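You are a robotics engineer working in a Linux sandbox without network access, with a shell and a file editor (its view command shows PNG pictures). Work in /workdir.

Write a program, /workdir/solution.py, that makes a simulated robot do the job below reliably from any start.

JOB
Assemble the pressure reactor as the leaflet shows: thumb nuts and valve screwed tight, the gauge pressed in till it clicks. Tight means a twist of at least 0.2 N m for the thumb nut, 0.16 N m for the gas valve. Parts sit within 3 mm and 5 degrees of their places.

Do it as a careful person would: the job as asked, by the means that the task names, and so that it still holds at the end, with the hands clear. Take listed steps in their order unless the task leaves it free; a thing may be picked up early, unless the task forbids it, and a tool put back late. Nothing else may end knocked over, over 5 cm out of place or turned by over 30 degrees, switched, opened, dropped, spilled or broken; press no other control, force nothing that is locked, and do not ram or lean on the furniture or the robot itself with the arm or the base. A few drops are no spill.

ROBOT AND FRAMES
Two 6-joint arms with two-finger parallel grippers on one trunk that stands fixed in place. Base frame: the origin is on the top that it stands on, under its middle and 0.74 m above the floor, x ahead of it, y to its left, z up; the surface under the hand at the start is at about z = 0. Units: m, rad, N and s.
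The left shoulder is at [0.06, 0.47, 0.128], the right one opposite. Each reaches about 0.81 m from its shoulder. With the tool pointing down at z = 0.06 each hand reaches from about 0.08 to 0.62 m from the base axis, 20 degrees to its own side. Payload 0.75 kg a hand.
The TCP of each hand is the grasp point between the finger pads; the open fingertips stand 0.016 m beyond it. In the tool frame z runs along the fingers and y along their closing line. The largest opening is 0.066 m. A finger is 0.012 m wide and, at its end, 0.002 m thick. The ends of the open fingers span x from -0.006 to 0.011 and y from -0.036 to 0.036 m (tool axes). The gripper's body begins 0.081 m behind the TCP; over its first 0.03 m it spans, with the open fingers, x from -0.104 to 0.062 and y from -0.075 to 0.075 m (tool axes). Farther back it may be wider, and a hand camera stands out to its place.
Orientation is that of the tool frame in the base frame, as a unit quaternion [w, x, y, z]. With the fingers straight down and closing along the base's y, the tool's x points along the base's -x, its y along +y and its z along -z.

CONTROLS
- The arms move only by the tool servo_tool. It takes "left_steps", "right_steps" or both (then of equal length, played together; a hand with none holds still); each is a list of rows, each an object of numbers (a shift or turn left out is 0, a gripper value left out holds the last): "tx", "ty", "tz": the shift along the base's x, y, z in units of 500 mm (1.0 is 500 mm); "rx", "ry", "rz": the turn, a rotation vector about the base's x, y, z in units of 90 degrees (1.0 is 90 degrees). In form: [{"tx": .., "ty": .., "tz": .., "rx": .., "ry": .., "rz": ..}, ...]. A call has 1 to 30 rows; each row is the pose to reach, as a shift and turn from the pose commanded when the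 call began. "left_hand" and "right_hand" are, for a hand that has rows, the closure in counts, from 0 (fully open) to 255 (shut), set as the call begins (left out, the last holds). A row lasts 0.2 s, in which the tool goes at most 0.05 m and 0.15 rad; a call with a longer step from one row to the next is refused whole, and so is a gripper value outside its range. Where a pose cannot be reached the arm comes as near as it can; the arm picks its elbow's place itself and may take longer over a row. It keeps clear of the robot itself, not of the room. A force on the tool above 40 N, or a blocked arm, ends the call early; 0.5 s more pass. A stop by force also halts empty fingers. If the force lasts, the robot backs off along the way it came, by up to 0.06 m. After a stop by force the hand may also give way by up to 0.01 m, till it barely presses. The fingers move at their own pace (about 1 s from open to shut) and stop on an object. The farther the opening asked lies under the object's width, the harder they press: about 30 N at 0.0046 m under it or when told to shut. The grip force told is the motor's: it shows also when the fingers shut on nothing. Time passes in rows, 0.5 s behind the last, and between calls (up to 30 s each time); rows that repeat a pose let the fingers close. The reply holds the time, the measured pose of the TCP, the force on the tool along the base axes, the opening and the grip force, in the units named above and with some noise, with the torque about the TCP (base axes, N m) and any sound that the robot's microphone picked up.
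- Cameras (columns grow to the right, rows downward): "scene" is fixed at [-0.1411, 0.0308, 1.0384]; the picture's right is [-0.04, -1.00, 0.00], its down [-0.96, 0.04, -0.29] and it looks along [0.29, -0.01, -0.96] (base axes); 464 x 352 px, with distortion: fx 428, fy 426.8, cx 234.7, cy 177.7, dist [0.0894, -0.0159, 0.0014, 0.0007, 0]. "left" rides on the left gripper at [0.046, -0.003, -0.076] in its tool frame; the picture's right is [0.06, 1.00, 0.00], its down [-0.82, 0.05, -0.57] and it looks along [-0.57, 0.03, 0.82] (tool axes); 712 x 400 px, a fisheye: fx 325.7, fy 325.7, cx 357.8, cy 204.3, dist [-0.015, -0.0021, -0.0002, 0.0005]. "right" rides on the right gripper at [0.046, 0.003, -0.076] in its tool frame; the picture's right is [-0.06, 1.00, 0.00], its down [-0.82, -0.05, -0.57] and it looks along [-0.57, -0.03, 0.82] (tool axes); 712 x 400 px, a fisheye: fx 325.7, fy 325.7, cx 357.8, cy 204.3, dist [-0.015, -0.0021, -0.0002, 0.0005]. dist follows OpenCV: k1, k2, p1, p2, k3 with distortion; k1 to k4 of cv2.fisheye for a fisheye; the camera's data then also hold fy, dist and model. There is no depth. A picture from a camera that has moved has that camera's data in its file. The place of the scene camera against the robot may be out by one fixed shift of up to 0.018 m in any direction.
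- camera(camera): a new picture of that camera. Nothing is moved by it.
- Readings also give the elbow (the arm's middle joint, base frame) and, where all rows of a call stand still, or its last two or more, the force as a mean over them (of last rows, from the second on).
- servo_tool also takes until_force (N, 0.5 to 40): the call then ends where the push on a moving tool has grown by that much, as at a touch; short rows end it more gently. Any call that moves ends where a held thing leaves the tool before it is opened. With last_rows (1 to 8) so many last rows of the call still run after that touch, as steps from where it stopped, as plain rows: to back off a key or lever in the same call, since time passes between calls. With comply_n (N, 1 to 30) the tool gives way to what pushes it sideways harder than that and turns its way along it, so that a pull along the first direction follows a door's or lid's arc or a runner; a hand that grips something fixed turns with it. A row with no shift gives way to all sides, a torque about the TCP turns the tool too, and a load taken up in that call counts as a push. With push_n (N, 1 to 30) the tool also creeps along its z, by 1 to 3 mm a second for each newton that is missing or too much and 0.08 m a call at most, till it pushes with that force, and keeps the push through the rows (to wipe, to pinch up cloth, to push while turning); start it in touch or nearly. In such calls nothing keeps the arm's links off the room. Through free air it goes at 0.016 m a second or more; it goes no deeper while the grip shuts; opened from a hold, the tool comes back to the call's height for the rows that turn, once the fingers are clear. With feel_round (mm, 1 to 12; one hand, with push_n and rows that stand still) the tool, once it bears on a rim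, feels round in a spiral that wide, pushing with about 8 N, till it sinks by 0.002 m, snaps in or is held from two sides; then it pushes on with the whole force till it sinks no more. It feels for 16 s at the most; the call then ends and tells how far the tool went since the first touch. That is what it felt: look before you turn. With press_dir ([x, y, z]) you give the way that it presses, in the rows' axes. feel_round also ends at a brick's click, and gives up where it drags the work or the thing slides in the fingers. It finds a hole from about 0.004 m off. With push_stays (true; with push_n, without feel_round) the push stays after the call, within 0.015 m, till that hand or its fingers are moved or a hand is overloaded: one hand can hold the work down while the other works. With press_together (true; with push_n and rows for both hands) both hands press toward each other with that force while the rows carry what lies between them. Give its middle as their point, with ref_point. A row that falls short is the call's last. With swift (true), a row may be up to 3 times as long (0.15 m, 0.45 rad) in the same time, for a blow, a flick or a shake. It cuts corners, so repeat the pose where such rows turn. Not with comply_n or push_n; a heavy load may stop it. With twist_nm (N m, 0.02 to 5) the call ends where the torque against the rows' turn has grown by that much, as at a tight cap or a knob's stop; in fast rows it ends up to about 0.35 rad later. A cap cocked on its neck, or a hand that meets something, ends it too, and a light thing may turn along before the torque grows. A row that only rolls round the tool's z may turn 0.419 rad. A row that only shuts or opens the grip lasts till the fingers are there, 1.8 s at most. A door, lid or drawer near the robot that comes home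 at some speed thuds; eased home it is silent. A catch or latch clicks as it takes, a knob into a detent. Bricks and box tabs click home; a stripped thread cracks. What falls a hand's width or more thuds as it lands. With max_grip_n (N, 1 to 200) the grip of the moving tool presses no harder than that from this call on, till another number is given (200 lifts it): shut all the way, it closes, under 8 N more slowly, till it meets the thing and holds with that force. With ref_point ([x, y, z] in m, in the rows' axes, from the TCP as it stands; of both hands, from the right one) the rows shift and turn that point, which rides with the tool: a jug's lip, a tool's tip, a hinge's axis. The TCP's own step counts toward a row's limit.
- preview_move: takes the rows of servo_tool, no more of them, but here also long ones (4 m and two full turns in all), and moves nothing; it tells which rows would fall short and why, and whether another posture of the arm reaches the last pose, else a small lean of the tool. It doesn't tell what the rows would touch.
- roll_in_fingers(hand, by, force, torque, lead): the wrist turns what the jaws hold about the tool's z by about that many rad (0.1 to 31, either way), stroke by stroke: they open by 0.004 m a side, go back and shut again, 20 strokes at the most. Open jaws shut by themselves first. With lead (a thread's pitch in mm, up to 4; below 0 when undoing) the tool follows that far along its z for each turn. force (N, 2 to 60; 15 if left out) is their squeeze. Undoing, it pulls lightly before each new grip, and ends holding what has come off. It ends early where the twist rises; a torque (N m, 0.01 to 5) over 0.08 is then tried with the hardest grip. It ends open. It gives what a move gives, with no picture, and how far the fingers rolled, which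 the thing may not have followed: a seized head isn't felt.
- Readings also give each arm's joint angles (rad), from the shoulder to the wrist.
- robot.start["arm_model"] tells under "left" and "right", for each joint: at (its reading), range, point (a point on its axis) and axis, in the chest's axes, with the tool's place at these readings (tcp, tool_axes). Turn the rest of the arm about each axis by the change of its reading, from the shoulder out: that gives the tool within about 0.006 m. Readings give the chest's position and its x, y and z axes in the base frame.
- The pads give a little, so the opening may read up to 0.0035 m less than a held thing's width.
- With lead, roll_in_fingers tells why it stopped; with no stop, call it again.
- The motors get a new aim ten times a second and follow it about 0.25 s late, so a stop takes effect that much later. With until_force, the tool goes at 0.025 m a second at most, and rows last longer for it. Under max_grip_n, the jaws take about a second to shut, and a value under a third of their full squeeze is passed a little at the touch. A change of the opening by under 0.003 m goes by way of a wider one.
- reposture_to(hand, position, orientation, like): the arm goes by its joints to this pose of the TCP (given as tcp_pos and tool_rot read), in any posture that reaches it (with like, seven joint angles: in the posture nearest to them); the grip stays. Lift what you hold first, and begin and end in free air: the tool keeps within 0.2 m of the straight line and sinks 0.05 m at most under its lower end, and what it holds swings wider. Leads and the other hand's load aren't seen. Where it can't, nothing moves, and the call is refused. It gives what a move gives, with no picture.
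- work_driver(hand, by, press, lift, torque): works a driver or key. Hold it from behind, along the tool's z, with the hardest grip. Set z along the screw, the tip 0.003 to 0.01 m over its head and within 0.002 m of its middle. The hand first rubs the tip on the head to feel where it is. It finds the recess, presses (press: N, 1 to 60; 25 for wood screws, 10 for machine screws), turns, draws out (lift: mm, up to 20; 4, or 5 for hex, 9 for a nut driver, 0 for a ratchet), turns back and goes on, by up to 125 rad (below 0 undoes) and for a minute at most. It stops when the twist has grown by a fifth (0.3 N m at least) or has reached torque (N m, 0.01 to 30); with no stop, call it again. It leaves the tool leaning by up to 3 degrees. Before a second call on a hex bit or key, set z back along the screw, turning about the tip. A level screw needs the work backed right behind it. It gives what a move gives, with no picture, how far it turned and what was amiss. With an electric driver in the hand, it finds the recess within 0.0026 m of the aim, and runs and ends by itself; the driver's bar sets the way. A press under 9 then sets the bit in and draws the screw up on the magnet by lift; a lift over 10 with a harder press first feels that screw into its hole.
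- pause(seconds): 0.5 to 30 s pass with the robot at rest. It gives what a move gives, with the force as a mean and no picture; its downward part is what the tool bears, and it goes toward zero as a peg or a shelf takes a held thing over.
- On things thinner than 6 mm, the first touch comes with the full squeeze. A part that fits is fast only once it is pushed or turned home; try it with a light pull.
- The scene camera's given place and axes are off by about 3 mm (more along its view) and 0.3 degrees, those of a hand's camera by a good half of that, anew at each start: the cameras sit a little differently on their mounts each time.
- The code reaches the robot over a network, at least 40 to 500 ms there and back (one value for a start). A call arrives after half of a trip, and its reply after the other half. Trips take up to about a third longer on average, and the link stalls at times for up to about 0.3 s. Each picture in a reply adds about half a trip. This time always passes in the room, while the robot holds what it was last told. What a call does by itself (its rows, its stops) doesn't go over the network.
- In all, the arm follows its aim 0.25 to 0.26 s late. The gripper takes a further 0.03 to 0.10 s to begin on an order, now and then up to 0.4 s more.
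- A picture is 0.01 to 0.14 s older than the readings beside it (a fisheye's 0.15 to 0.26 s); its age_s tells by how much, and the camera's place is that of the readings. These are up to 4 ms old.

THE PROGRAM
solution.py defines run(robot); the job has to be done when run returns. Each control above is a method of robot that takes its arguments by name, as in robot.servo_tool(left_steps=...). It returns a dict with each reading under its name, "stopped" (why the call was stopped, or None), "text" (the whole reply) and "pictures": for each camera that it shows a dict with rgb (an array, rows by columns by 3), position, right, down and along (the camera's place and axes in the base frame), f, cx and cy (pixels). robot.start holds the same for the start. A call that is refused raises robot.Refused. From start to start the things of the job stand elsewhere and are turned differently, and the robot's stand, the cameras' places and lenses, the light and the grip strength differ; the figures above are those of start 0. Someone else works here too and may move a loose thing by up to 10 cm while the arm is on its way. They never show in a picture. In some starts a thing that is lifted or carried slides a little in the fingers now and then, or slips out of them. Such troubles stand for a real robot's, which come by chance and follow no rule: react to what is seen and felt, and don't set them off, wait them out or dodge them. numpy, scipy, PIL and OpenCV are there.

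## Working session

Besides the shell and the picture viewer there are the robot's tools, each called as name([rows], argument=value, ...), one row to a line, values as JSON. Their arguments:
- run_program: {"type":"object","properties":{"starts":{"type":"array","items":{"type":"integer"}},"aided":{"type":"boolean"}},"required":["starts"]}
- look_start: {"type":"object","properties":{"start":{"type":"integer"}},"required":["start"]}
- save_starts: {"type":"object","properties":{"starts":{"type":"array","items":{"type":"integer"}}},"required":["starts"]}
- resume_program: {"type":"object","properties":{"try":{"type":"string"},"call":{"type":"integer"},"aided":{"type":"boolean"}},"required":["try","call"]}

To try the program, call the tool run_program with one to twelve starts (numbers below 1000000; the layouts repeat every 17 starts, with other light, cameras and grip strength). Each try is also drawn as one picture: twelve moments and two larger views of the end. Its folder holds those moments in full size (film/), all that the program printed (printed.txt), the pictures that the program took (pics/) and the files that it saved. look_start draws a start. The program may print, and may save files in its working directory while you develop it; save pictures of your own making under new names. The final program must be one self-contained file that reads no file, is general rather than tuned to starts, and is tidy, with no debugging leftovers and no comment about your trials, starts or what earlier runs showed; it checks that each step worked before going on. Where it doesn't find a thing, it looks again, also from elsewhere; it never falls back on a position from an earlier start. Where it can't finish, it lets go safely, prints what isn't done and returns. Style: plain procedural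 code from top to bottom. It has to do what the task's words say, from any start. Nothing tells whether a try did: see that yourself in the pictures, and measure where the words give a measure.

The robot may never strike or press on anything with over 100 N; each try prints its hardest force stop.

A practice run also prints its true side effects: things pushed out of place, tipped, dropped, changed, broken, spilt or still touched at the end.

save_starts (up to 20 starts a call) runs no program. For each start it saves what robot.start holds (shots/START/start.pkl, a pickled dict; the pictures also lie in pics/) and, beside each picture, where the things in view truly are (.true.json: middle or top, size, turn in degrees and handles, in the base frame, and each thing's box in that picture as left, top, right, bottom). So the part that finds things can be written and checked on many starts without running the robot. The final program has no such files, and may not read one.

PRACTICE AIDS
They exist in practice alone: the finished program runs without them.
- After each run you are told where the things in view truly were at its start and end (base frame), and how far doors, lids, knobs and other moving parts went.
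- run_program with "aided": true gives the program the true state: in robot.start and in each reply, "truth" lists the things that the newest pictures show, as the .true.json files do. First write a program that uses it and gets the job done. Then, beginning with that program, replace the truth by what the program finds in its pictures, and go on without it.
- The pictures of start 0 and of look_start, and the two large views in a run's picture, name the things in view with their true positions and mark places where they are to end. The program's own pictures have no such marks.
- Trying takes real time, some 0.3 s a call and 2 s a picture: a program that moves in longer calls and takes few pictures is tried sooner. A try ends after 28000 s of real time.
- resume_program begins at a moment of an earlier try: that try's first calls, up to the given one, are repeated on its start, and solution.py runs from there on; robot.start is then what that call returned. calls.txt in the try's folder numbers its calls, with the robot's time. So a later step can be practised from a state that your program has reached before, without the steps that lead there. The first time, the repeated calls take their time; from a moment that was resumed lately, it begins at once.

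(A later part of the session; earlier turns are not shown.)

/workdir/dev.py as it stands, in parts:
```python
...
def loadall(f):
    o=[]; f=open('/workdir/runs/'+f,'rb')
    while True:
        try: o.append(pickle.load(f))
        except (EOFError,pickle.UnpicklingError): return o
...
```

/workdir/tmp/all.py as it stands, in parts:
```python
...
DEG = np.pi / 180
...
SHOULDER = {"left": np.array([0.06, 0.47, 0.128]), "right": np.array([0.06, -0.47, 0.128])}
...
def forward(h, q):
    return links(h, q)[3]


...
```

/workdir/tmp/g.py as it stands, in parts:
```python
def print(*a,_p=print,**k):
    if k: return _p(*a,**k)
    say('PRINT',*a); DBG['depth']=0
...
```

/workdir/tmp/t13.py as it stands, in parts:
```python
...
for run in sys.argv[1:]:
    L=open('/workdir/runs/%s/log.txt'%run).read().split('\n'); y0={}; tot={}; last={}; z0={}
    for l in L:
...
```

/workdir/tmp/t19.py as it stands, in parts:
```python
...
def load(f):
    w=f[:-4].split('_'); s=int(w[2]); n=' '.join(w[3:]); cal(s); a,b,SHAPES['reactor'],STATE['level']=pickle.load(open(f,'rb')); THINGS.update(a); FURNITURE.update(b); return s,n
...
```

View /workdir/runs/038_start132/film.png

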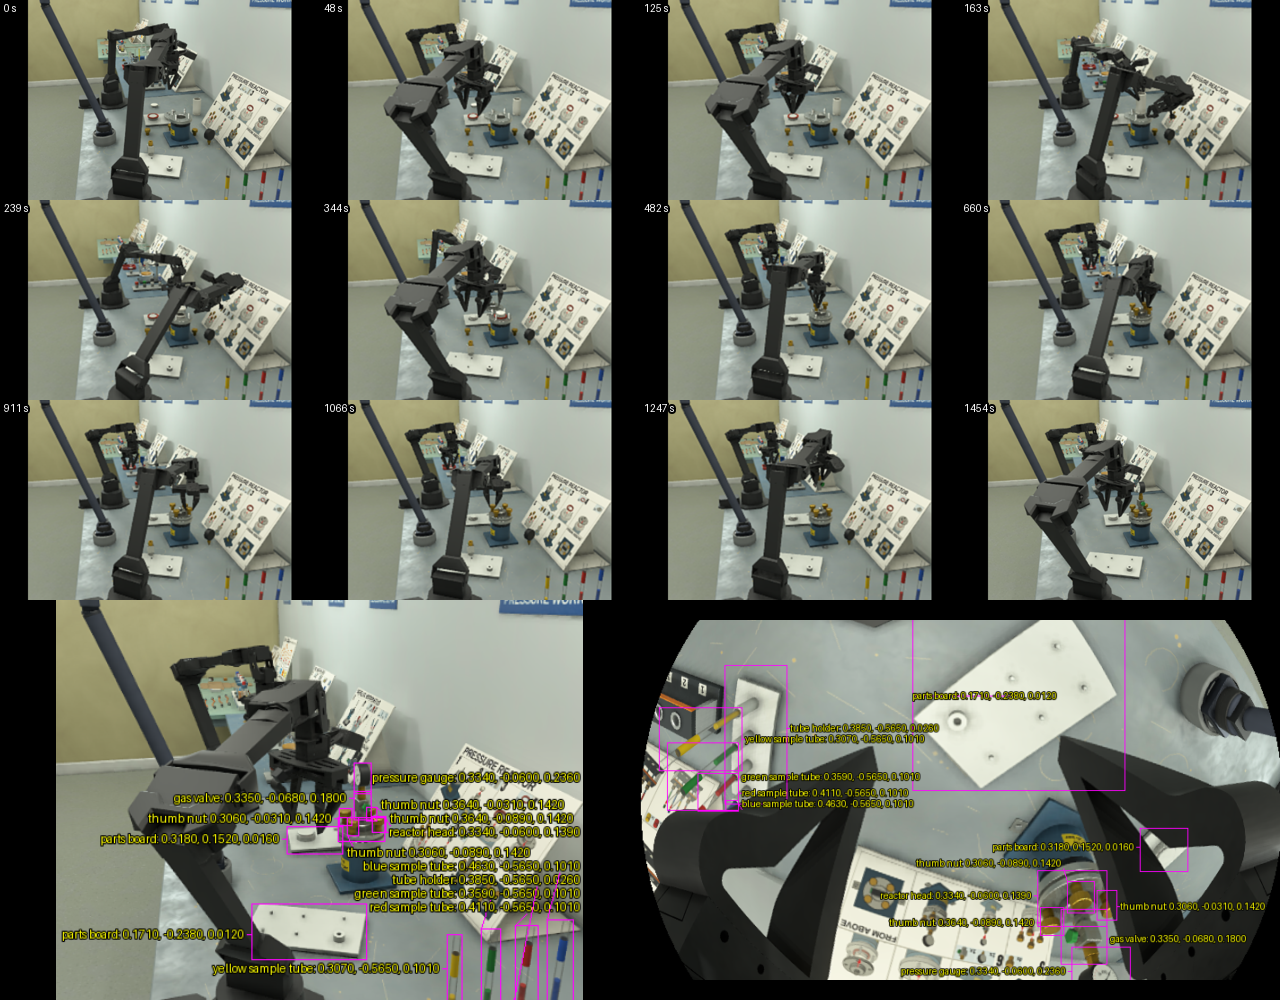

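```bash
cd /workdir && cat src/f_clear.py src/g_motion.py
```

```text
# ---------------------------------------------------------------- keeping clear

STATE, JOINTS, OPENING = dict(level=0.0, clicked=False), {}, {}
HELD = {h: None for h in HANDS}


def tool(h):
    """Where the tool truly is."""
    return forward(h, bent(h, JOINTS[h]))


def reading(h, T):
    """The joint readings at which the tool truly has the poses T; NaN where the arm can't work."""
    true = q = solve_arm(h, T)
    for _ in range(3):
        q = q + true - bent(h, q)
    usable = ((q > LOW + 0.05) & (q < HIGH - 0.05)).all(-1) & (q[..., 2] > UPPER_BEND + 13 * DEG) & (q[..., 4] > 0.25)
    return np.where(usable[..., None], q, np.nan)


def hand_balls(opening):
    """Spheres (x, y, z and radius, in the tool's frame) that cover the hand, with a margin round its body."""
    z, side, across = grid([15, 11, 6, 0, -8, -18, -30, -45, -60], [-1, 1], [0, 0.5, 1])
    root = np.minimum((16 - z) / 66, 1)
    radius = 1 + 12 * root
    x = (1 - across) * (-6 - 20 * root + radius) + across * (6 + 26 * root - radius)
    fingers = np.c_[x, side * (opening / MM / 2 + radius), z, radius]
    rail = np.transpose(grid([-13, 11], [-56, -28, 0, 28, 56], [-94], [30]))
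    mount = np.transpose(grid([-93, -55], [-12, 12], [-116, -162], [40]))
    rest = [[46, 0, -98, 32], [52, 0, -125, 36], [0, 0, -140, 48], [0, 0, -200, 52]]
    return np.vstack([fingers, rail, mount, rest]) * MM


def load_balls(kind, grasp):
    """Spheres that cover a held thing; grasp is its pose in the tool's frame."""
    balls = []
    for solid in SHAPES[kind]:
        radius = min(solid["half"].min(), 0.012)
        spans = [np.linspace(radius - half, half - radius, int(np.ceil(half / max(radius, 0.007)))) for half in solid["half"]]
        centres = np.transpose(grid(*spans))
        if solid["round"]:
            centres[:, :2] *= np.minimum(1, (solid["half"][0] - radius) / (norm(centres[:, :2]) + 1e-9))[:, None]
        balls.append(np.c_[apply(grasp @ solid["pose"], centres), np.full(len(centres), radius)])
    return np.vstack(balls)


def carried(h):
    """Spheres over the hand as it is, with what it holds."""
    balls = hand_balls(OPENING[h])
    return balls if HELD[h] is None else np.vstack([balls, load_balls(HELD[h]["kind"], HELD[h]["grasp"])])


def surroundings(h=None, without=()):
    """The solids in the room; for a hand also the other arm, but not its own load."""
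    things = [thing for thing in THINGS.values() if not any(thing is skipped for skipped in (*without, HELD.get(h)))]
    shapes = [POLE, solids_of(things), *FURNITURE.values()]
    if h:
        other = OTHER[h]
        shapes += [placed(hand_shape(OPENING[other]), tool(other)), arm_shape(other, bent(other, JOINTS[other]))]
    return joined(*shapes)


def room(h, q, balls, solids):
    """For each posture, the least gap between the arm and the solids, the bench or itself, up to 3 cm."""
    waist, elbow, wrist, T = links(h, bent(h, np.nan_to_num(q)))
    arm = [elbow + share * (end - elbow) for end, shares in ((wrist, (0, 0.2, 0.4, 0.6, 0.8)), (waist, (0.25, 0.5))) for share in shares]
    centres = np.concatenate([apply(T, balls[:, :3]), np.stack(arm, 1)[..., :3, 3]], 1)
    radii = np.tile(np.r_[balls[:, 3], np.full(len(arm), 0.05)], (len(q), 1))
    gaps, squares = centres[..., 2] - radii - STATE["level"], norm(centres) ** 2
    upper_arm = (waist @ turn(1, np.nan_to_num(q[:, 1])))[:, None, :3, 2]
    hand = centres[:, :len(balls)] - SHOULDER[h]
    hand -= upper_arm * np.clip((hand * upper_arm).sum(-1, keepdims=True), 0, 0.33)
    gaps[:, 0] = np.minimum(gaps[:, 0], 4 * (norm(hand) - balls[:, 3] - 0.056).min(1))
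    for solid in solids[:, None]:
        p = solid["pose"][0, :3, 3]
        near = squares - 2 * (centres.reshape(-1, 3) @ p).reshape(gaps.shape) + p @ p < (norm(solid["half"][0]) + radii + 0.03) ** 2
        if near.any():
            gaps[near] = np.minimum(gaps[near], distance(solid, centres[near]) - radii[near])
    return np.where(np.isnan(q).any(1), -1, np.minimum(gaps.min(1), 0.03))


def between(h, stops, step=0.035):
    """Postures along straight joint moves through the stops, at most a step apart and a matching turn."""
    path = [stops[0]]
    for start, end in zip(stops, stops[1:]):
        T = forward(h, np.linspace(start, end, 9))
        ways = difference(T[1:], T[:-1])
        rows = int(8 * max(norm(ways[:, :3]).max() / 3.1, norm(ways[:, 3:]).max()) / step) + 1
        path.append(np.linspace(start, end, rows + 1)[1:])
    return np.vstack(path)


def escapes(h, q):
    """Postures by which the hand can leave a place: rising by the shoulder, or backing along its fingers."""
    backward = reading(h, forward(h, bent(h, q)) @ pose(p=np.outer([-0.05, -0.11], Z)))
    lifted = q - np.outer([0, 0.12, 0.3, 0.55], np.eye(6)[1])
    return [stop for stop in (*lifted[:2], backward[0], lifted[2], backward[1], lifted[3]) if not np.isnan(stop).any()]


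def routes(h, start, goal):
    """Ways from one posture to another: direct, by the escapes at both ends, and by random detours."""
    first, last = escapes(h, start), escapes(h, goal)
    for i, j in sorted(zip(*grid(range(len(first)), range(len(last)))), key=sum):
        yield [start, first[i], last[j], goal]
    random = np.random.default_rng(0)
    for _ in range(50):
        detour = (start + goal) / 2 + random.normal([0, -0.3, 0, 0, 0, 0], [0.3, 0.3, 0.3, 0.4, 0.3, 1.0])
        detour = np.clip(detour, np.maximum(LOW + 0.1, [-9, -9, 0.5, -9, 0.3, -9]), HIGH - 0.1)
        yield [start, random.choice(first), detour, random.choice(last), goal]


def route(h, goal):
    """A path to a posture that keeps 25 mm clear, less only near its ends; None if there is none."""
    start, balls, solids = JOINTS[h], carried(h), surroundings(h)
    at_ends = room(h, np.array([start, goal]), balls, solids)
    ends = forward(h, np.array([start, goal]))[:, :3, 3]
    for stops in routes(h, start, goal):
        path = between(h, stops)
        fine = np.vstack([path, (path[1:] + path[:-1]) / 2])
        away = norm(forward(h, fine)[:, None, :3, 3] - ends)
        if (room(h, fine, balls, solids) > np.minimum((at_ends + 0.15 * away).min(1) - 2 * MM, 0.025)).all():
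            return path
    return None


# ---------------------------------------------------------------- moving the arms

COMMAND, REACHED, BIAS, WAY = {}, {}, {}, {}
IN_STEP = set()
ROW_NAMES, ROW_UNITS = ("rx", "ry", "rz", "tx", "ty", "tz"), np.repeat([np.pi / 2, 0.5], 3)


class Setback(Exception):
    """A step didn't work: the robot looks at how things stand and tries again."""


def joints_for(h, q, T):
    """Joint readings, refined by a finer reading of the tool's pose."""
    F, weights = forward(h, q), np.repeat([1 / 0.0006, 1 / 0.0001], 3)
    A = np.vstack([jacobian(h, q, F[:3, 3]) * weights[:, None], np.eye(6) / 0.001])
    return q + np.linalg.lstsq(A, np.r_[difference(T, F) * weights, np.zeros(6)], rcond=None)[0]


def take_readings(reply):
    STATE["reply"] = reply
    for h in HANDS:
        T = pose(Rotation.from_quat(np.roll(reply[h + "_tool_rot"], -1)).as_matrix(), reply[h + "_tcp_pos"])
        JOINTS[h], OPENING[h] = joints_for(h, np.delete(reply[h + "_joint angles"], 2), T), reply[h + "_opening"]
        if HELD[h]:
            HELD[h]["pose"] = tool(h) @ HELD[h]["grasp"]


def call(control, **arguments):
    try:
        reply = getattr(STATE["robot"], control)(**arguments)
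    except STATE["robot"].Refused as refusal:
        IN_STEP.clear()
        raise Setback(f"{control} was refused: {refusal}")
    take_readings(reply)
    STATE["clicked"] |= "click" in reply["text"] or "snap" in reply["text"]
    return reply


def friction(h, q):
    """How far each joint lags behind its aim while it moves."""
    return (np.array([0.18, 0.3, 0.42, 0.2, 0.22, 0.18]) + np.abs(weight_torque(h, q)) * [0, 0.125, 0, 0, 0, 0]) * DEG


def droop(h, q):
    return weight_torque(h, q) * [0, 0.23, 0.1, 0, 0, 0] * DEG


def get_in_step(h):
    """Commands the posture that the arm has, so that the pose that rows start from is known exactly."""
    q = JOINTS[h] - droop(h, JOINTS[h])
    T = forward(h, q)
    call("reposture_to", hand=h, position=T[:3, 3].tolist(), like=np.insert(q, 2, 0).tolist(),
         orientation=np.roll(Rotation.from_matrix(T[:3, :3]).as_quat(), 1).tolist())
    COMMAND[h], REACHED[h], BIAS[h], WAY[h] = q, JOINTS[h], np.zeros(6), np.zeros(6)
    IN_STEP.add(h)


def send(h, aims, **options):
    """Plays joint aims as rows. Tells whether they all ran."""
    rows = difference(forward(h, np.array(aims)), forward(h, COMMAND[h])) / ROW_UNITS
    reply = call("servo_tool", **{h + "_steps": [dict(zip(ROW_NAMES, row)) for row in rows.tolist()]}, **options)
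    cut_short = bool(reply["stopped"]) or "out of reach" in reply["text"]
    COMMAND[h], REACHED[h] = JOINTS[h] if cut_short else aims[-1], JOINTS[h]
    if cut_short:
        IN_STEP.clear()
    if "left the tool" in str(reply["stopped"]):
        raise Setback("a part slipped out of the fingers")
    return not cut_short


def drive(h, path, touching=False, **options):
    """Leads the joints along a path of readings, aiming past it by the lag that friction and weight cause."""
    start = last = JOINTS[h]
    lead = np.clip(COMMAND[h] - start + droop(h, start) - BIAS[h], -friction(h, start), friction(h, start))
    aims = []
    for q in path:
        lead = np.where(np.abs(q - last) > 0.04 * DEG, np.sign(q - last) * friction(h, q), lead)
        aims.append(q + lead - droop(h, q) + BIAS[h])
        last = q
    aims, WAY[h] = between(h, [COMMAND[h], *aims], 0.047)[1:], lead / friction(h, last)
    if not all(send(h, aims[k:k + 30], **options) for k in range(0, len(aims), 30)):
        return False
    if not touching:
        q, limit = JOINTS[h], friction(h, JOINTS[h])
        lag = COMMAND[h] - q + droop(h, q) - BIAS[h]
        went = (q - start) * np.sign(lead) > 0.15 * DEG
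        BIAS[h] = 0.85 * BIAS[h] + np.where(went, 0.45 * (lag - lead), 0.5 * (lag - 0.9 * np.clip(lag, -limit, limit)))
        if np.abs(BIAS[h]).max() > 2.5 * DEG:
            IN_STEP.discard(h)
            return False
    return True


def travel(h, goal, **options):
    """Takes the arm through free air to a posture."""
    for _ in range(2):
        if h not in IN_STEP:
            get_in_step(h)
        path = None if np.isnan(goal).any() else route(h, goal)
        if path is None:
            raise Setback(f"the {h} arm has no free way")
        if drive(h, [path[:2].mean(0), *path[1:], goal], **options):
            return
    raise Setback(f"the {h} arm was held up on its way")


def along(h, T, step):
    """Postures along the straight line from the tool's pose to another."""
    start, way = tool(h), difference(T, tool(h))
    rows = int(max(norm(way[3:]) / step, norm(way[:3]) / 0.08)) + 1
    path = reading(h, np.array([nudged(start, way * (k + 1) / rows, start[:3, 3]) for k in range(rows)]))
    if np.isnan(path).any():
        raise Setback(f"the {h} arm is at the end of its reach")
    return path


def glide(h, T, step=0.01, **options):
    return drive(h, along(h, T, step), **options)


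def miss_at(h, T, point):
    """The turn, and the shift of a point on the tool, that are left to a pose."""
    return difference(T @ shift(point), tool(h) @ shift(point))


def nudge(h, T, point=(0, 0, 0), step=5 * MM):
    """One short step toward a pose, aimed for a point on the tool. Joints that needn't turn are eased, so that they stay."""
    q, miss, weights = JOINTS[h], miss_at(h, T, point), np.repeat([1 / (0.5 * DEG), 1 / (0.15 * MM)], 3)
    miss = np.r_[0.5 * miss[:3], 0.6 * miss[3:5], np.clip(0.8 * miss[5], -step, step)]
    A, drag = jacobian(h, bent(h, q), (tool(h) @ shift(point))[:3, 3]) * weights[:, None], friction(h, q)
    change, least = np.zeros(6), np.array([0.03, 0.03, 0.06, 0.1, 0.06, 0.3]) * DEG
    for _ in range(3):
        reluctance = np.where(change * WAY[h] < 0, drag / (0.35 * DEG) ** 2, 1 / (3 * DEG))
        change = np.linalg.lstsq(np.vstack([A, np.diag(reluctance)]), np.r_[miss * weights, np.zeros(6)], rcond=None)[0]
    way = np.where(np.abs(change) > least, np.sign(change), 0.5 * WAY[h])
    aim = COMMAND[h] + q - REACHED[h] + change + 0.7 * (way - WAY[h]) * drag
    WAY[h] = way
    if not send(h, between(h, [COMMAND[h], aim], 0.047)[1:]):
        raise Setback(f"the {h} hand met something")


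def settle(h, T, across=1 * MM, height=1.5 * MM, point=(0, 0, 0)):
    """Brings the tool to a pose near by, with corrections till it is within the bounds."""
    if norm(miss_at(h, T, point)[3:]) > 6 * MM and not glide(h, T):
        raise Setback(f"the {h} hand met something")
    for _ in range(5):
        miss = miss_at(h, T, point)
        if norm(miss[3:5]) < across and abs(miss[5]) < height and norm(miss[:3]) < 1.5 * DEG:
            return
        nudge(h, T, point)
        if norm(np.array(STATE["reply"][h + "_contact_force"])) > 20:
            return


def eased(h):
    """The aim at which no joint is pressed to turn either way."""
    WAY[h] = np.zeros(6)
    return JOINTS[h] - droop(h, JOINTS[h]) + BIAS[h]


def ease_off(h):
    send(h, between(h, [COMMAND[h], eased(h)], 0.047)[1:])


def jaws(h, opening):
    """The option that sets the fingers to an opening."""
    return {h + "_hand": int(np.clip((0.066 - opening) / 0.000262, 0, 255))}


def set_fingers(h, opening):
    send(h, [COMMAND[h]], **jaws(h, opening))


def poised(position, heading, slope=66 * DEG):
    """Tool poses whose camera looks along a heading and down by a slope; at 66 degrees the fingers point down."""
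    return pose(p=position) @ turn(2, heading) @ turn(1, slope - 66 * DEG) @ DOWN


def park(h):
    """Takes a hand up and aside, out of the other's way."""
    side = -SIGN[h]
    if norm(tool(h)[:3, 3] - [0.17, side * 0.31, 0.27]) > 0.02:
        travel(h, reading(h, poised([0.17, side * 0.31, 0.27], -side * 30 * DEG)))
    if not HELD[h] and OPENING[h] < 0.06:
        set_fingers(h, 0.066)


def make_way(h):
    """Parks the other hand, and this one before it if it is in the way."""
    try:
        park(OTHER[h])
    except Setback:
        park(h)
        park(OTHER[h])
```

```bash
cd /workdir && for s in 138 139 140 141 142 143; do echo == $s; grep -h "SETBACK\|STEP\|Trace\|Error\|TEXT\|DRAG\|SABOTAGE" runs/038_start$s/log.txt | cut -c1-140 | grep -v "STEP.*True" | awk '{k=$4 $5 $6 $7 $8 $9; if(k!=p) print; p=k}' | head -30; done
```

```text
== 138
73 t168 c99 SABOTAGE liner [289.2  86.8 107.7]
75 t170 c99 SETBACK in insert dropped on purpose
133 t274 c111 SABOTAGE gasket [289.   86.7 137.7]
135 t277 c111 SETBACK in insert dropped on purpose
187 t371 c122 SABOTAGE first nut [359.1 124.7 134.1]
188 t371 c122 TEXT servo_tool ['heard: thud']
189 t374 c122 SETBACK in travel dropped on purpose
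286 t563 c148 SABOTAGE second nut [258.3  57.9 149.5]
288 t565 c148 SETBACK in settle dropped on purpose
320 t624 c156 SABOTAGE third nut [318.2  56.8 140.3]
322 t626 c156 SETBACK in insert dropped on purpose
568 t991 c196 TEXT servo_tool ['heard: snap']
== 139
107 t262 c106 SABOTAGE lid [332.5 -60.  131.3]
109 t266 c106 SETBACK in settle dropped on purpose
126 t300 c109 SABOTAGE gasket [249.4 140.2  85.5]
128 t303 c109 SETBACK in travel dropped on purpose
197 t441 c127 SABOTAGE head [329.2 -60.3 138.6]
199 t444 c127 SETBACK in insert dropped on purpose
232 t508 c135 SABOTAGE first nut [360.2 -35.2 141.1]
234 t510 c135 SETBACK in insert dropped on purpose
276 t594 c145 SABOTAGE second nut [276.8 -92.7 200.2]
277 t594 c145 TEXT servo_tool ['heard: thud']
278 t596 c145 SETBACK in travel dropped on purpose
390 t847 c171 SABOTAGE third nut [ 450.6 -336.7   46.4]
392 t850 c171 SETBACK in travel dropped on purpose
446 t965 c182 SABOTAGE fourth nut [301.3 -38.8 204.1]
448 t966 c182 TEXT servo_tool ['heard: thud']
448 t967 c182 SETBACK in travel dropped on purpose
720 t1543 c258 TEXT servo_tool ['heard: snap']
== 140
71 t171 c100 SABOTAGE liner [284.7  90.9 109.5]
73 t174 c100 SETBACK in insert dropped on purpose
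101 t224 c105 SABOTAGE lid [284.6  89.1 132. ]
103 t228 c105 SETBACK in insert dropped on purpose
139 t293 c112 SABOTAGE gasket [283.5  91.3 129. ]
141 t296 c112 SETBACK in insert dropped on purpose
246 t498 c134 SABOTAGE second nut [253.7  60.4 137.5]
248 t500 c134 SETBACK in insert dropped on purpose
293 t575 c146 SABOTAGE third nut [265.7 -18.  146.3]
294 t575 c146 TEXT servo_tool ['heard: thud']
295 t577 c146 SETBACK in travel dropped on purpose
322 t636 c154 SETBACK in pick the fingers missed the third nut
410 t821 c175 SABOTAGE fourth nut [209.8  12.1 159.6]
411 t821 c175 TEXT servo_tool ['heard: thud']
412 t824 c175 SETBACK in travel dropped on purpose
535 t1113 c215 SABOTAGE valve [373.1  41.8  67.5]
537 t1116 c215 SETBACK in travel dropped on purpose
734 t1528 c291 SABOTAGE gauge [288.6  91.7 214. ]
736 t1532 c291 SETBACK in insert dropped on purpose
750 t1555 c294 SETBACK in measure the gauge doesn't sit well in the fingers
751 t1559 c296 SETBACK in travel the left arm has no free way
764 t1580 c298 SETBACK in measure the gauge doesn't sit well in the fingers
765 t1584 c301 SETBACK in travel the left arm has no free way
776 t1603 c303 SETBACK in measure the gauge doesn't sit well in the fingers
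777 t1607 c304 SETBACK in travel the left arm has no free way
787 t1625 c307 SETBACK in measure the gauge doesn't sit well in the fingers
788 t1629 c310 SETBACK in travel the left arm has no free way
800 t1650 c312 SETBACK in measure the gauge doesn't sit well in the fingers
800 t1650 c312 STEP put_on ('gauge',) False
801 t1653 c313 SETBACK in travel the left arm has no free way
== 141
141 t311 c108 SABOTAGE gasket [283.9  -8.7 130.6]
143 t314 c108 SETBACK in insert dropped on purpose
173 t381 c116 SABOTAGE head [285.5  -9.8 138.8]
175 t384 c116 SETBACK in insert dropped on purpose
230 t492 c128 SABOTAGE second nut [ 305.5 -157.8  116.3]
231 t492 c128 TEXT servo_tool ['heard: thud']
232 t495 c128 SETBACK in travel dropped on purpose
298 t614 c138 SABOTAGE third nut [311.1 -40.3 152.4]
300 t616 c138 SETBACK in settle dropped on purpose
325 t665 c143 SABOTAGE fourth nut [159.4  43.8  71.2]
327 t668 c143 SETBACK in travel dropped on purpose
411 t854 c171 SETBACK in travel the right arm has no free way
468 t1000 c201 SABOTAGE valve [401.2 -99.  149.5]
469 t1000 c201 TEXT servo_tool ['heard: thud']
470 t1002 c201 SETBACK in travel dropped on purpose
697 t1419 c267 SABOTAGE gauge [281.1 -11.2 217.3]
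699 t1420 c267 TEXT servo_tool ['heard: snap']
699 t1422 c267 SETBACK in settle dropped on purpose
== 142
73 t186 c100 SABOTAGE liner [231.5 -59.3 117.1]
75 t190 c100 SETBACK in insert dropped on purpose
95 t233 c104 SABOTAGE lid [232.6 -63.6 186.7]
97 t236 c104 SETBACK in travel dropped on purpose
115 t273 c107 SABOTAGE gasket [148.3 134.8 113.1]
117 t276 c107 SETBACK in travel dropped on purpose
183 t407 c119 SABOTAGE head [260.6 141.7 113.2]
185 t410 c119 SETBACK in travel dropped on purpose
246 t538 c132 SABOTAGE first nut [ 165.5 -191.7   95.1]
247 t538 c132 TEXT servo_tool ['heard: thud']
248 t541 c132 SETBACK in travel dropped on purpose
343 t747 c157 SABOTAGE second nut [202.  -88.5 140.5]
345 t749 c157 SETBACK in insert dropped on purpose
380 t814 c162 TEXT servo_tool ["right hand out of reach, approached as far as the arm can: row 4 (row 4: the arm would meet the robot's body
380 t816 c162 SETBACK in settle the right hand met something
384 t821 c164 TEXT servo_tool ["right hand out of reach, approached as far as the arm can: row 24 (row 24: the arm would meet the robot's bo
386 t829 c164 SETBACK in travel the right arm was held up on its way
389 t834 c165 TEXT servo_tool ["right hand out of reach, approached as far as the arm can: row 3 (row 3: the arm would meet the robot's body
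391 t837 c165 SETBACK in travel the right arm was held up on its way
394 t841 c166 TEXT servo_tool ["right hand out of reach, approached as far as the arm can: row 3 (row 3: the arm would meet the robot's body
396 t845 c166 SETBACK in travel the right arm was held up on its way
399 t849 c168 TEXT servo_tool ["right hand out of reach, approached as far as the arm can: row 3 (row 3: the arm would meet the robot's body
401 t853 c168 SETBACK in travel the right arm was held up on its way
404 t857 c169 TEXT servo_tool ["right hand out of reach, approached as far as the arm can: row 3 (row 3: the arm would meet the robot's body
406 t861 c169 SETBACK in travel the right arm was held up on its way
409 t865 c170 TEXT servo_tool ["right hand out of reach, approached as far as the arm can: row 3 (row 3: the arm would meet the robot's body
411 t869 c171 SETBACK in travel the right arm was held up on its way
414 t873 c172 TEXT servo_tool ["right hand out of reach, approached as far as the arm can: row 3 (row 3: the arm would meet the robot's body
416 t877 c172 SETBACK in travel the right arm was held up on its way
419 t881 c173 TEXT servo_tool ["right hand out of reach, approached as far as the arm can: row 3 (row 3: the arm would meet the robot's body
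== 143
72 t184 c96 SABOTAGE liner [286.6 -56.8 113.9]
74 t186 c96 SETBACK in insert dropped on purpose
128 t282 c105 SETBACK in insert the gasket can't be put in as it is held
160 t359 c112 SABOTAGE gasket [282.9 -63.1 191.8]
162 t362 c112 SETBACK in travel dropped on purpose
273 t570 c132 SABOTAGE first nut [393.6 -93.2  75.2]
275 t572 c132 SETBACK in travel dropped on purpose
340 t699 c149 TEXT servo_tool ['stopped in row 11 (right hand): the held thing left the tool; the commanded pose is now the measured one']
340 t701 c149 SETBACK in send a part slipped out of the fingers
363 t753 c153 SETBACK in pick the fingers missed the second nut
498 t1068 c191 SABOTAGE second nut [255.5 -85.9 146. ]
500 t1071 c191 SETBACK in settle dropped on purpose
539 t1139 c198 SABOTAGE third nut [313.5 -89.3 143.1]
541 t1142 c198 SETBACK in insert dropped on purpose
595 t1233 c209 SABOTAGE fourth nut [255.6 -29.9 143.8]
597 t1236 c209 SETBACK in insert dropped on purpose
751 t1504 c238 SABOTAGE gauge [285.  -59.2 206.2]
753 t1506 c238 SETBACK in insert dropped on purpose
778 t1545 c244 TEXT servo_tool ['heard: snap']
```

```bash
cd /workdir && cat src/a_geom.py | sed -n 60,148p; for s in 133 136 137 142; do grep -h -m2 "meet the" runs/038_start$s/log.txt | cut -c1-400; done
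```

```text
    return Rotation.from_matrix(T[..., :3, :3]).as_rotvec()


def twist(x):
    """Pose from a rotation vector followed by a shift."""
    return pose(cv2.Rodrigues(np.array(x[:3], float))[0], x[3:])


def difference(A, B):
    """Turn and shift, in base axes, that take pose B to pose A."""
    return np.concatenate([rotvec(A @ inverse(B)), A[..., :3, 3] - B[..., :3, 3]], -1)


def grid(*ranges):
    """All combinations of the ranges' values, as one flat array for each range."""
    return [values.ravel() for values in np.meshgrid(*ranges, indexing="ij")]


def tilt(T):
    return np.arccos(np.clip(T[..., 2, 2], -1, 1))


def yaw(T):
    return np.arctan2(T[..., 1, 0] - T[..., 0, 1], T[..., 0, 0] + T[..., 1, 1])


# ---------------------------------------------------------------- the arms

SHOULDER = {"left": np.array([0.06, 0.47, 0.128]), "right": np.array([0.06, -0.47, 0.128])}
SIGN = {"left": -1, "right": 1}
UPPER_ARM, UPPER_BEND, FOREARM, WRIST_TO_TCP = 0.30594, 0.1974, 0.3, 0.1997
LOW = np.array([-3.054, -1.815, 0.035, -3.054, -1.8326, -3.054])
HIGH = np.array([3.054, 1.2217, 3.1067, 3.054, 2.199, 3.054])
DOWN = turn(1, np.pi)
LOAD = {h: 0.0 for h in HANDS}


def links(h, q):
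    """Frames at the shoulder, the elbow, the wrist (before and after its roll) and the TCP."""
    s = SIGN[h]
    waist = shift(SHOULDER[h]) @ turn(2, s * q[..., 0])
    elbow = waist @ turn(1, q[..., 1] + UPPER_BEND) @ shift(UPPER_ARM * Z) @ turn(1, q[..., 2] - UPPER_BEND)
    wrist = elbow @ shift(FOREARM * Z) @ turn(2, s * q[..., 3])
    tool = wrist @ turn(1, q[..., 4]) @ turn(2, s * q[..., 5]) @ shift(WRIST_TO_TCP * Z)
    return waist, elbow, wrist, tool


def forward(h, q):
    return links(h, q)[3]


def joint_axes(h, q):
    """Direction of each joint's axis, and a point on it."""
    waist, elbow, wrist, tool = links(h, q)
    s = SIGN[h]
    axes = [s * waist[..., :3, 2], waist[..., :3, 1], elbow[..., :3, 1],
            s * wrist[..., :3, 2], wrist[..., :3, 1], s * tool[..., :3, 2]]
    points = [F[..., :3, 3] for F in (waist, waist, elbow, wrist, wrist, tool)]
    return np.stack(axes, -2), np.stack(points, -2)


def jacobian(h, q, point):
    """Turn (three rows) and shift of a point on the tool (three rows) for each joint."""
    axes, points = joint_axes(h, q)
    return np.swapaxes(np.concatenate([axes, np.cross(axes, point[..., None, :] - points)], -1), -1, -2)


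def solve_arm(h, T):
    """Joint angles for tool poses, with the elbow up; NaN out of reach."""
    s = SIGN[h]
    w = T[..., :3, 3] - T[..., :3, 2] * WRIST_TO_TCP - SHOULDER[h]
    azimuth = np.arctan2(w[..., 1], w[..., 0])
    c = (norm(w) ** 2 - UPPER_ARM ** 2 - FOREARM ** 2) / (2 * UPPER_ARM * FOREARM)
    bend = np.arccos(np.where(np.abs(c) < 1, c, np.nan))
    lean = np.arctan2(norm(w[..., :2]), w[..., 2]) - np.arctan2(FOREARM * np.sin(bend), UPPER_ARM + FOREARM * c)
    M = turn(1, -lean - bend) @ turn(2, -azimuth) @ T
    return np.stack([s * azimuth, lean - UPPER_BEND, bend + UPPER_BEND, s * np.arctan2(M[..., 1, 2], M[..., 0, 2]),
                     tilt(M), s * np.arctan2(M[..., 2, 1], -M[..., 2, 0])], -1)


def weight_torque(h, q, load=None):
    """Torque of the arm's weight and load about each joint; the links bend under it."""
    axes, points = joint_axes(h, q)
    hand = 0.55 * points[..., 3, :] + 0.45 * points[..., 5, :]
    torque = 0
    for mass, centre, joints in ((0.8, points[..., 1:3, :].mean(-2), 2), (0.75, points[..., 2:4, :].mean(-2), 3),
                                 (0.6, hand, 5), (LOAD[h] if load is None else load, points[..., 5, :], 5)):
        torque = torque + (np.cross(centre[..., None, :] - points, -9.8 * mass * Z) * axes).sum(-1) * (np.arange(6) < joints)
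    return torque
1218 t2128 c202 TEXT servo_tool ["right hand out of reach, approached as far as the arm can: row 18 (row 18: the arm would meet the robot's body; short by 0.012 m and 0.122 rad)"]
1220 t2134 c202 TEXT servo_tool ["right hand out of reach, approached as far as the arm can: row 3 (row 3: the arm would meet the robot's body; short by 0.007 m and 0.07 rad)"]
876 t1517 c206 TEXT servo_tool ["right hand out of reach, approached as far as the arm can: row 16 (row 16: the arm would meet the robot's body; short by 0.011 m and 0.07 rad)"]
878 t1522 c207 TEXT servo_tool ["right hand out of reach, approached as far as the arm can: row 3 (row 3: the arm would meet the robot's body; short by 0.019 m and 0.122 rad)"]
870 t1726 c197 TEXT servo_tool ["right hand out of reach, approached as far as the arm can: row 15 (row 15: the arm would meet the robot's body; short by 0.003 m and 0.105 rad)"]
380 t814 c162 TEXT servo_tool ["right hand out of reach, approached as far as the arm can: row 4 (row 4: the arm would meet the robot's body; short by 0.006 m and 0.0 rad)"]
384 t821 c164 TEXT servo_tool ["right hand out of reach, approached as far as the arm can: row 24 (row 24: the arm would meet the robot's body; short by 0.002 m and 0.087 rad)"]
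```

```bash
cd /workdir && cat dev.py | head -60; grep -rl "meet the" runs/*/log.txt | head -20
```

```text
# dev loader: all src files in one namespace + log conversion
import glob,pickle,time,sys,json,mont
exec(compile(''.join(open(f).read() for f in sorted(glob.glob('/workdir/src/*.py'))),'/workdir/tmp/all.py','exec'))
open('/workdir/tmp/all.py','w').write(''.join(open(f).read() for f in sorted(glob.glob('/workdir/src/*.py'))))
np.set_printoptions(linewidth=200,suppress=True,precision=2)
def readq_(r,h):
    q=np.delete(np.array(r[h+'_joint angles']),2); w,x,y,z=r[h+'_tool_rot']
    T=pose(Rotation.from_quat([x,y,z,w]).as_matrix(),r[h+'_tcp_pos'])
    W=np.r_[[1/.0006]*3,[1/.0001]*3]; F=forward(h,q); J=jacobian(h,q,F[:3,3])
    return q+np.linalg.lstsq(np.vstack([J*W[:,None],np.eye(6)/.0003]),np.r_[difference(T,F)*W,np.zeros(6)],rcond=None)[0]
def given(p):
    u,_,v=np.linalg.svd(np.c_[p['right'],p['down'],p['along']]); return pose(u@v,p['position'])
def oldviews(run):
    V=[]; r=pickle.load(open('/workdir/shots/%d/start.pkl'%int(run.split('start')[1]),'rb'))
    for h in HANDS: MOUNT[h]=inverse(forward(h,readq_(r,h)))@given(r['pictures'][h])
    for e in pickle.load(open('/workdir/runs/%s/log.pkl'%run,'rb')):
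        h=e['h']; p=e['pic']; q={s:readq_(e['r'],s) for s in HANDS}
        LENS[h]=dict({k:p[k] for k in('f','fy','cx','cy','dist')},size=p['rgb'].shape[1::-1])
        MOUNT.setdefault(h,inverse(forward(h,q[h]))@given(p))
        F=forward(h,q[h]); W=np.r_[[1/.0002]*3,[1/.00006]*3]; q[h]=q[h]+np.linalg.lstsq(np.vstack([jacobian(h,q[h],F[:3,3])*W[:,None],np.eye(6)/.003]),np.r_[difference(given(p)@inverse(MOUNT[h]),F)*W,np.zeros(6)],rcond=None)[0]
        V.append(dict(hand=h,rgb=p['rgb'],q=q,opening={s:e['r'][s+'_opening'] for s in HANDS},pose=camera_pose(h,q[h]),truth=e.get('truth'),tag=e.get('tag'),given=given(p)))
    return V
def reset():
    MOUNT.clear()
    for h in HANDS: ERRORS[h]=np.zeros(15)
def crop(v,c,rad,S=None,size=400,others=None,cam=None):
    cam=v['pose'] if cam is None else cam; h=v['hand']; c=np.array(c); u=project(h,cam,c); r=rad/norm(c-cam[:3,3])*325; z=size/(2*r)
    M=np.array([[-z,0,size/2+z*u[0]],[0,-z,size/2+z*u[1]]]); im=cv2.warpAffine(np.ascontiguousarray(v['rgb'][:,:,::-1]),M,(size,size),flags=cv2.INTER_CUBIC)
    if S is not None and len(S):
        P,_=outline(S,cam[:3,3],.008); d=P-cam[:3,3]; A=S if others is None else joined(S,others); ok=cast(A,cam[:3,3],unit(d))[0]>norm(d)-.0005
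        for x,y in project(h,cam,P[ok])*-z+M[:,2]:
            if 0<=x<size-1 and 0<=y<size-1: im[int(y):int(y)+2,int(x):int(x)+2]=(255,0,255)
    return im
def show(ims,cols): mont.mont(ims,'/workdir/tmp/m.png',cols,1)
NAME={'white liner':'liner','liner lid':'lid','red gasket':'gasket','reactor head':'head','thumb nut':'nut','gas valve':'valve','pressure gauge':'gauge','parts board':'board'}
REACT={0:(.235,-.06),6:(.235,-.06),14:(.235,-.06),1:(.285,-.01),5:(.285,-.01),8:(.285,-.01),9:(.285,-.01),2:(.285,.09),4:(.285,.09),3:(.335,-.06),13:(.335,-.06),7:(.285,-.06),10:(.285,-.06),11:(.235,.04),12:(.235,-.01),16:(.235,-.01),15:(.335,-.01)}
CENTRE=dict(liner=[0,0,.0455],lid=[0,0,.0075],gasket=[0,0,.003],head=[0,0,.021],nut=[0,0,.0155],valve=[.008,0,.03],gauge=[0,0,.0375],board=[0,0,.012],reactor=[0,0,0])
def centre(t): return apply(t['pose'],np.array([CENTRE[t['kind']]]))[0]
def truthlist(V):
    seen={}
    for v in V:
        for t in v['truth'] or []:
            if t['name'] in NAME: seen[(t['name'],tuple(np.round(t['centre'],2)))]=t
    o=[]
    for t in seen.values():
        if all(t['name']!=u['name'] or norm(np.array(t['centre'])-u['centre'])>.01 for u in o): o.append(t)
    return o
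def truththings(V,s):
    o=[body('reactor',shift(*REACT[s%17],0))]; o[0]['true']=np.r_[REACT[s%17],0]
    for t in truthlist(V):
        k=NAME[t['name']]
        if t['tilt']>5: continue
        R=turn(2,(t['yaw']+dict(board=90,gauge=-90).get(k,0))*DEG); c=np.array(t['centre'])
        if k=='board': c[2]=.012
        o.append(body(k,shift(c)@R@shift(-np.array(CENTRE[k])))); o[-1]['true']=c
    return o
def scan(s):
    f=sorted(glob.glob('/workdir/runs/*_start%d/scan.pkl'%s))[-1]; V,L,M=pickle.load(open(f,'rb')); LENS.update(L); MOUNT.update(M)
    for h in HANDS: ERRORS[h]=np.zeros(15); GAIN[h]=np.ones(3); HELD[h]=None; LOAD[h]=0
    THINGS.clear(); FURNITURE.clear(); JOINTS.update(V[-1]['q']); OPENING.update(V[-1]['opening'])
runs/015_start4/log.txt
runs/017_start4/log.txt
runs/036_start127/log.txt
runs/036_start128/log.txt
runs/038_start133/log.txt
runs/038_start136/log.txt
runs/038_start137/log.txt
runs/038_start142/log.txt
```

```bash
cd /workdir && cat > tmp/t20.py <<'E'
exec(open('/workdir/dev.py').read())
for run in ['038_start133','038_start136','038_start137','038_start142','036_start127','036_start128']:
    L=[l for l in open('runs/%s/log.txt'%run) if 'meet the' in l][:3]
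    ns=[int(l.split()[0]) for l in L]
    M=loadall('runs/%s/mov.pkl'%run)
    for m in M:
        if m['n'] in ns:
            h=m['h']; T=forward(h,m['q']); row=int(L[ns.index(m['n'])].split('row ')[1].split()[0])
            print(run,m['n'],h,'q0',m['q0']/DEG,'\n    q',m['q']/DEG,'aim',m['aims'][row-1]/DEG,'last',m['aims'][-1]/DEG,'tcp-sh',(T[:3,3]-SHOULDER[h])*1e3)
E
python3 tmp/t20.py; python3 - <<'E'
import pickle
r=pickle.load(open('/workdir/shots/102/start.pkl','rb'))
print(r['arm_model']['right'])
E
```

```text
Traceback (most recent call last):
  File "/workdir/tmp/t20.py", line 5, in <module>
    M=loadall('runs/%s/mov.pkl'%run)
  File "<string>", line 74, in loadall
FileNotFoundError: [Errno 2] No such file or directory: '/workdir/runs/runs/038_start133/mov.pkl'
Traceback (most recent call last):
  File "<stdin>", line 2, in <module>
FileNotFoundError: [Errno 2] No such file or directory: '/workdir/shots/102/start.pkl'
```

```bash
cd /workdir && sed -n 60,100p dev.py; sed -i "s#loadall('runs/%s/mov.pkl'%run)#loadall('%s/mov.pkl'%run)#" tmp/t20.py; python3 tmp/t20.py; ls shots | head -3; python3 - <<'E'
import pickle,glob
r=pickle.load(open(sorted(glob.glob('/workdir/shots/*/start.pkl'))[0],'rb'))
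print(r['arm_model']['right'])
E
```

```text
    THINGS.clear(); FURNITURE.clear(); JOINTS.update(V[-1]['q']); OPENING.update(V[-1]['opening'])
    for v in V: align(v)
    return V
import os
SCANS=list(range(102,120))+[122]
def cal(s):
    V=scan(s); f='/workdir/tmp/c_%d.pkl'%s
    if os.path.exists(f):
        E,G=pickle.load(open(f,'rb')); ERRORS.update(E); GAIN.update(G)
        for v in V: align(v)
    else:
        calibrate(V); balance(V); pickle.dump((ERRORS,GAIN),open(f,'wb'))
    return V
def loadall(f):
    o=[]; f=open('/workdir/runs/'+f,'rb')
    while True:
        try: o.append(pickle.load(f))
        except (EOFError,pickle.UnpicklingError): return o
def runviews(run):
    V=loadall(run+'/views.pkl'); return {v['n']:v for v in V}
def decoded(v):
    return dict(v,rgb=cv2.imdecode(v['rgb'],1)) if v['rgb'].ndim<3 else dict(v)
def setup_fit(f,V):
    for a,b in zip((LENS,MOUNT,ERRORS,GAIN,LOAD),f['cal']): a.update(b)
    SEATED.clear(); SEATED.update(f['seated']); SHAPES['reactor']=joined(BARE_REACTOR,*[placed(SHAPES[kind_of(n)],SEATS[n]@T) for n,T in SEATED.items()])
    return [dict(decoded(V[n]),pose=T,doubt=d) for n,T,d in f['v0']]
def state(run,k=-1):
    c=loadall(run+'/ck.pkl'); c=c[k] if isinstance(k,int) else [x for x in c if k in str(x['tag'])][-1]
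    for key in 'THINGS FURNITURE SEATED LENS MOUNT ERRORS GAIN LOAD HELD COMMAND REACHED BIAS WAY TURNED'.split(): globals()[key].clear(); globals()[key].update(c[key])
    STATE.update(reactor=c['anchor'],level=c['level']); SHAPES['reactor']=c['shape']; JOINTS.update(c['REACHED']); OPENING.update(left=.066,right=.066); return c
038_start133 1218 right q0 [ 57.09 -10.65 115.08  12.55  84.84 -24.36] 
    q [  50.44  -24.49  146.5    21.04   77.87 -132.95] aim [  49.79  -26.28  148.99   22.18   77.38 -141.75] last [  49.79  -26.28  148.99   22.18   77.38 -141.75] tcp-sh [ 24.7  139.93 -37.92]
038_start133 1220 right q0 [  50.16  -24.56  146.53   21.07   77.88 -133.36] 
    q [  50.15  -24.54  146.53   21.07   77.86 -133.37] aim [  49.88  -25.77  147.99   21.74   77.44 -137.81] last [  49.78  -26.3   149.26   22.21   77.23 -142.07] tcp-sh [ 25.3  139.82 -37.86]
038_start133 1223 right q0 [  50.06  -24.52  146.52   21.05   77.84 -133.46] 
    q [  50.07  -24.52  146.53   21.06   77.81 -133.8 ] aim [  49.83  -25.75  147.98   21.73   77.43 -137.86] last [  49.78  -26.3   149.26   22.21   77.23 -142.07] tcp-sh [ 25.59 139.83 -37.99]
038_start136 876 right q0 [ 69.52  18.33  64.03  -6.78  96.43 148.43] 
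    q [ 49.92 -47.28 151.96  -7.71  68.02  53.03] aim [ 49.73 -44.07 152.35  -7.74  67.22  52.53] last [ 49.73 -40.67 152.36  -7.74  67.22  52.53] tcp-sh [106.76  88.28 -24.9 ]
038_start136 878 right q0 [ 49.9  -47.29 151.99  -7.72  68.03  53.02] 
    q [ 49.89 -47.3  152.01  -7.73  68.02  53.02] aim [ 49.91 -40.69 152.45  -7.31  67.18  52.5 ] last [ 49.91 -40.69 152.45  -7.31  67.18  52.5 ] tcp-sh [106.73  88.05 -25.08]
038_start136 881 right q0 [ 50.12 -47.29 152.01  -7.78  68.03  53.27] 
    q [ 50.12 -47.29 152.01  -7.78  68.03  53.27] aim [ 49.72 -40.69 152.45  -7.31  67.18  52.5 ] last [ 49.72 -40.69 152.45  -7.31  67.18  52.5 ] tcp-sh [106.46  88.33 -25.09]
038_start137 870 right q0 [ 69.88   8.57 120.69 -12.81  81.75 163.72] 
    q [109.48  -4.96 149.4  -37.82  72.82 153.6 ] aim [112.83  -7.62 151.87 -40.13  72.24 152.14] last [119.39  -9.86 156.67 -44.31  70.77 150.39] tcp-sh [ 70.29 152.1  -75.63]
038_start142 380 right q0 [ 88.62 -33.36 149.36   1.06  62.78  53.23] 
    q [ 88.57 -29.1  153.43   1.53  54.07  52.68] aim [ 88.28 -28.35 154.8    2.03  51.68  51.94] last [ 88.22 -26.77 155.98   2.31  48.72  51.52] tcp-sh [ -0.34 159.92 -77.46]
038_start142 384 right q0 [ 88.58 -29.04 153.39   2.24  52.94  52.34] 
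    q [  46.8   -21.53  148.28   21.45   70.52 -112.39] aim [  44.85  -20.64  148.52   22.57   70.61 -119.74] last [  38.73  -18.48  148.76   25.5    71.15 -144.29] tcp-sh [ 41.95 145.25 -58.65]
038_start142 386 right q0 [  46.63  -21.53  148.3    21.47   70.51 -112.79] 
    q [  46.64  -21.56  148.31   21.33   70.5  -112.97] aim [  44.52  -20.63  148.57   22.62   70.83 -120.8 ] last [  38.73  -18.48  148.76   25.5    71.15 -144.29] tcp-sh [ 42.51 144.73 -58.83]
036_start127 97 left q0 [ 55.71 -22.06 146.04   9.57  67.41  40.95] 
    q [ 56.1  -21.19 147.29  10.12  65.26  40.99] aim [ 56.44 -19.75 148.72  10.64  62.41  40.86] last [ 57.41 -15.53 152.13  12.14  54.73  40.35] tcp-sh [  58.46 -144.1   -68.87]
036_start128 99 left q0 [ 70.43 -22.37 146.66  10.92  66.18  47.81] 
    q [ 70.87 -19.85 149.77  11.95  60.36  46.84] aim [ 71.49 -19.09 150.38  12.2   59.    46.91] last [ 72.22 -16.25 152.5   13.13  53.97  46.31] tcp-sh [  15.64 -154.83  -83.58]
0
1
10
{'at': [1.05749, 0.34994, 0.0, 0.93497, -0.00157, 1.86925, 1.05523], 'range': [[-3.05433, 3.05433], [-1.81514, 1.22173], [0.0, 0.0], [0.03491, 3.10669], [-3.05433, 3.05433], [-1.8326, 2.19911], [-3.05433, 3.05433]], 'point': [[0.06, -0.47, -0.048], [0.06, -0.47, 0.0], [0.06, -0.47, 0.0], [0.138, -0.3317, 0.2614], [0.2322, -0.1645, 0.3178], [0.2793, -0.0809, 0.346], [0.2788, -0.0821, 0.2413]], 'axis': [[0.0, 0.0, 1.0], [-0.8711, 0.491, 0.0], [0.0, 0.0, 0.0], [-0.8711, 0.491, 0.0], [0.4711, 0.8358, 0.282], [-0.8709, 0.4914, -0.0015], [-0.0049, -0.0117, -0.9999]], 'slides': [False, False, False, False, False, False, False], 'tcp': [0.2784, -0.0833, 0.1463], 'tool_axes': [[-1.0, -0.0011, 0.0041], [-0.0012, 0.9999, -0.0117], [-0.0041, -0.0117, -0.9999]]}
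```

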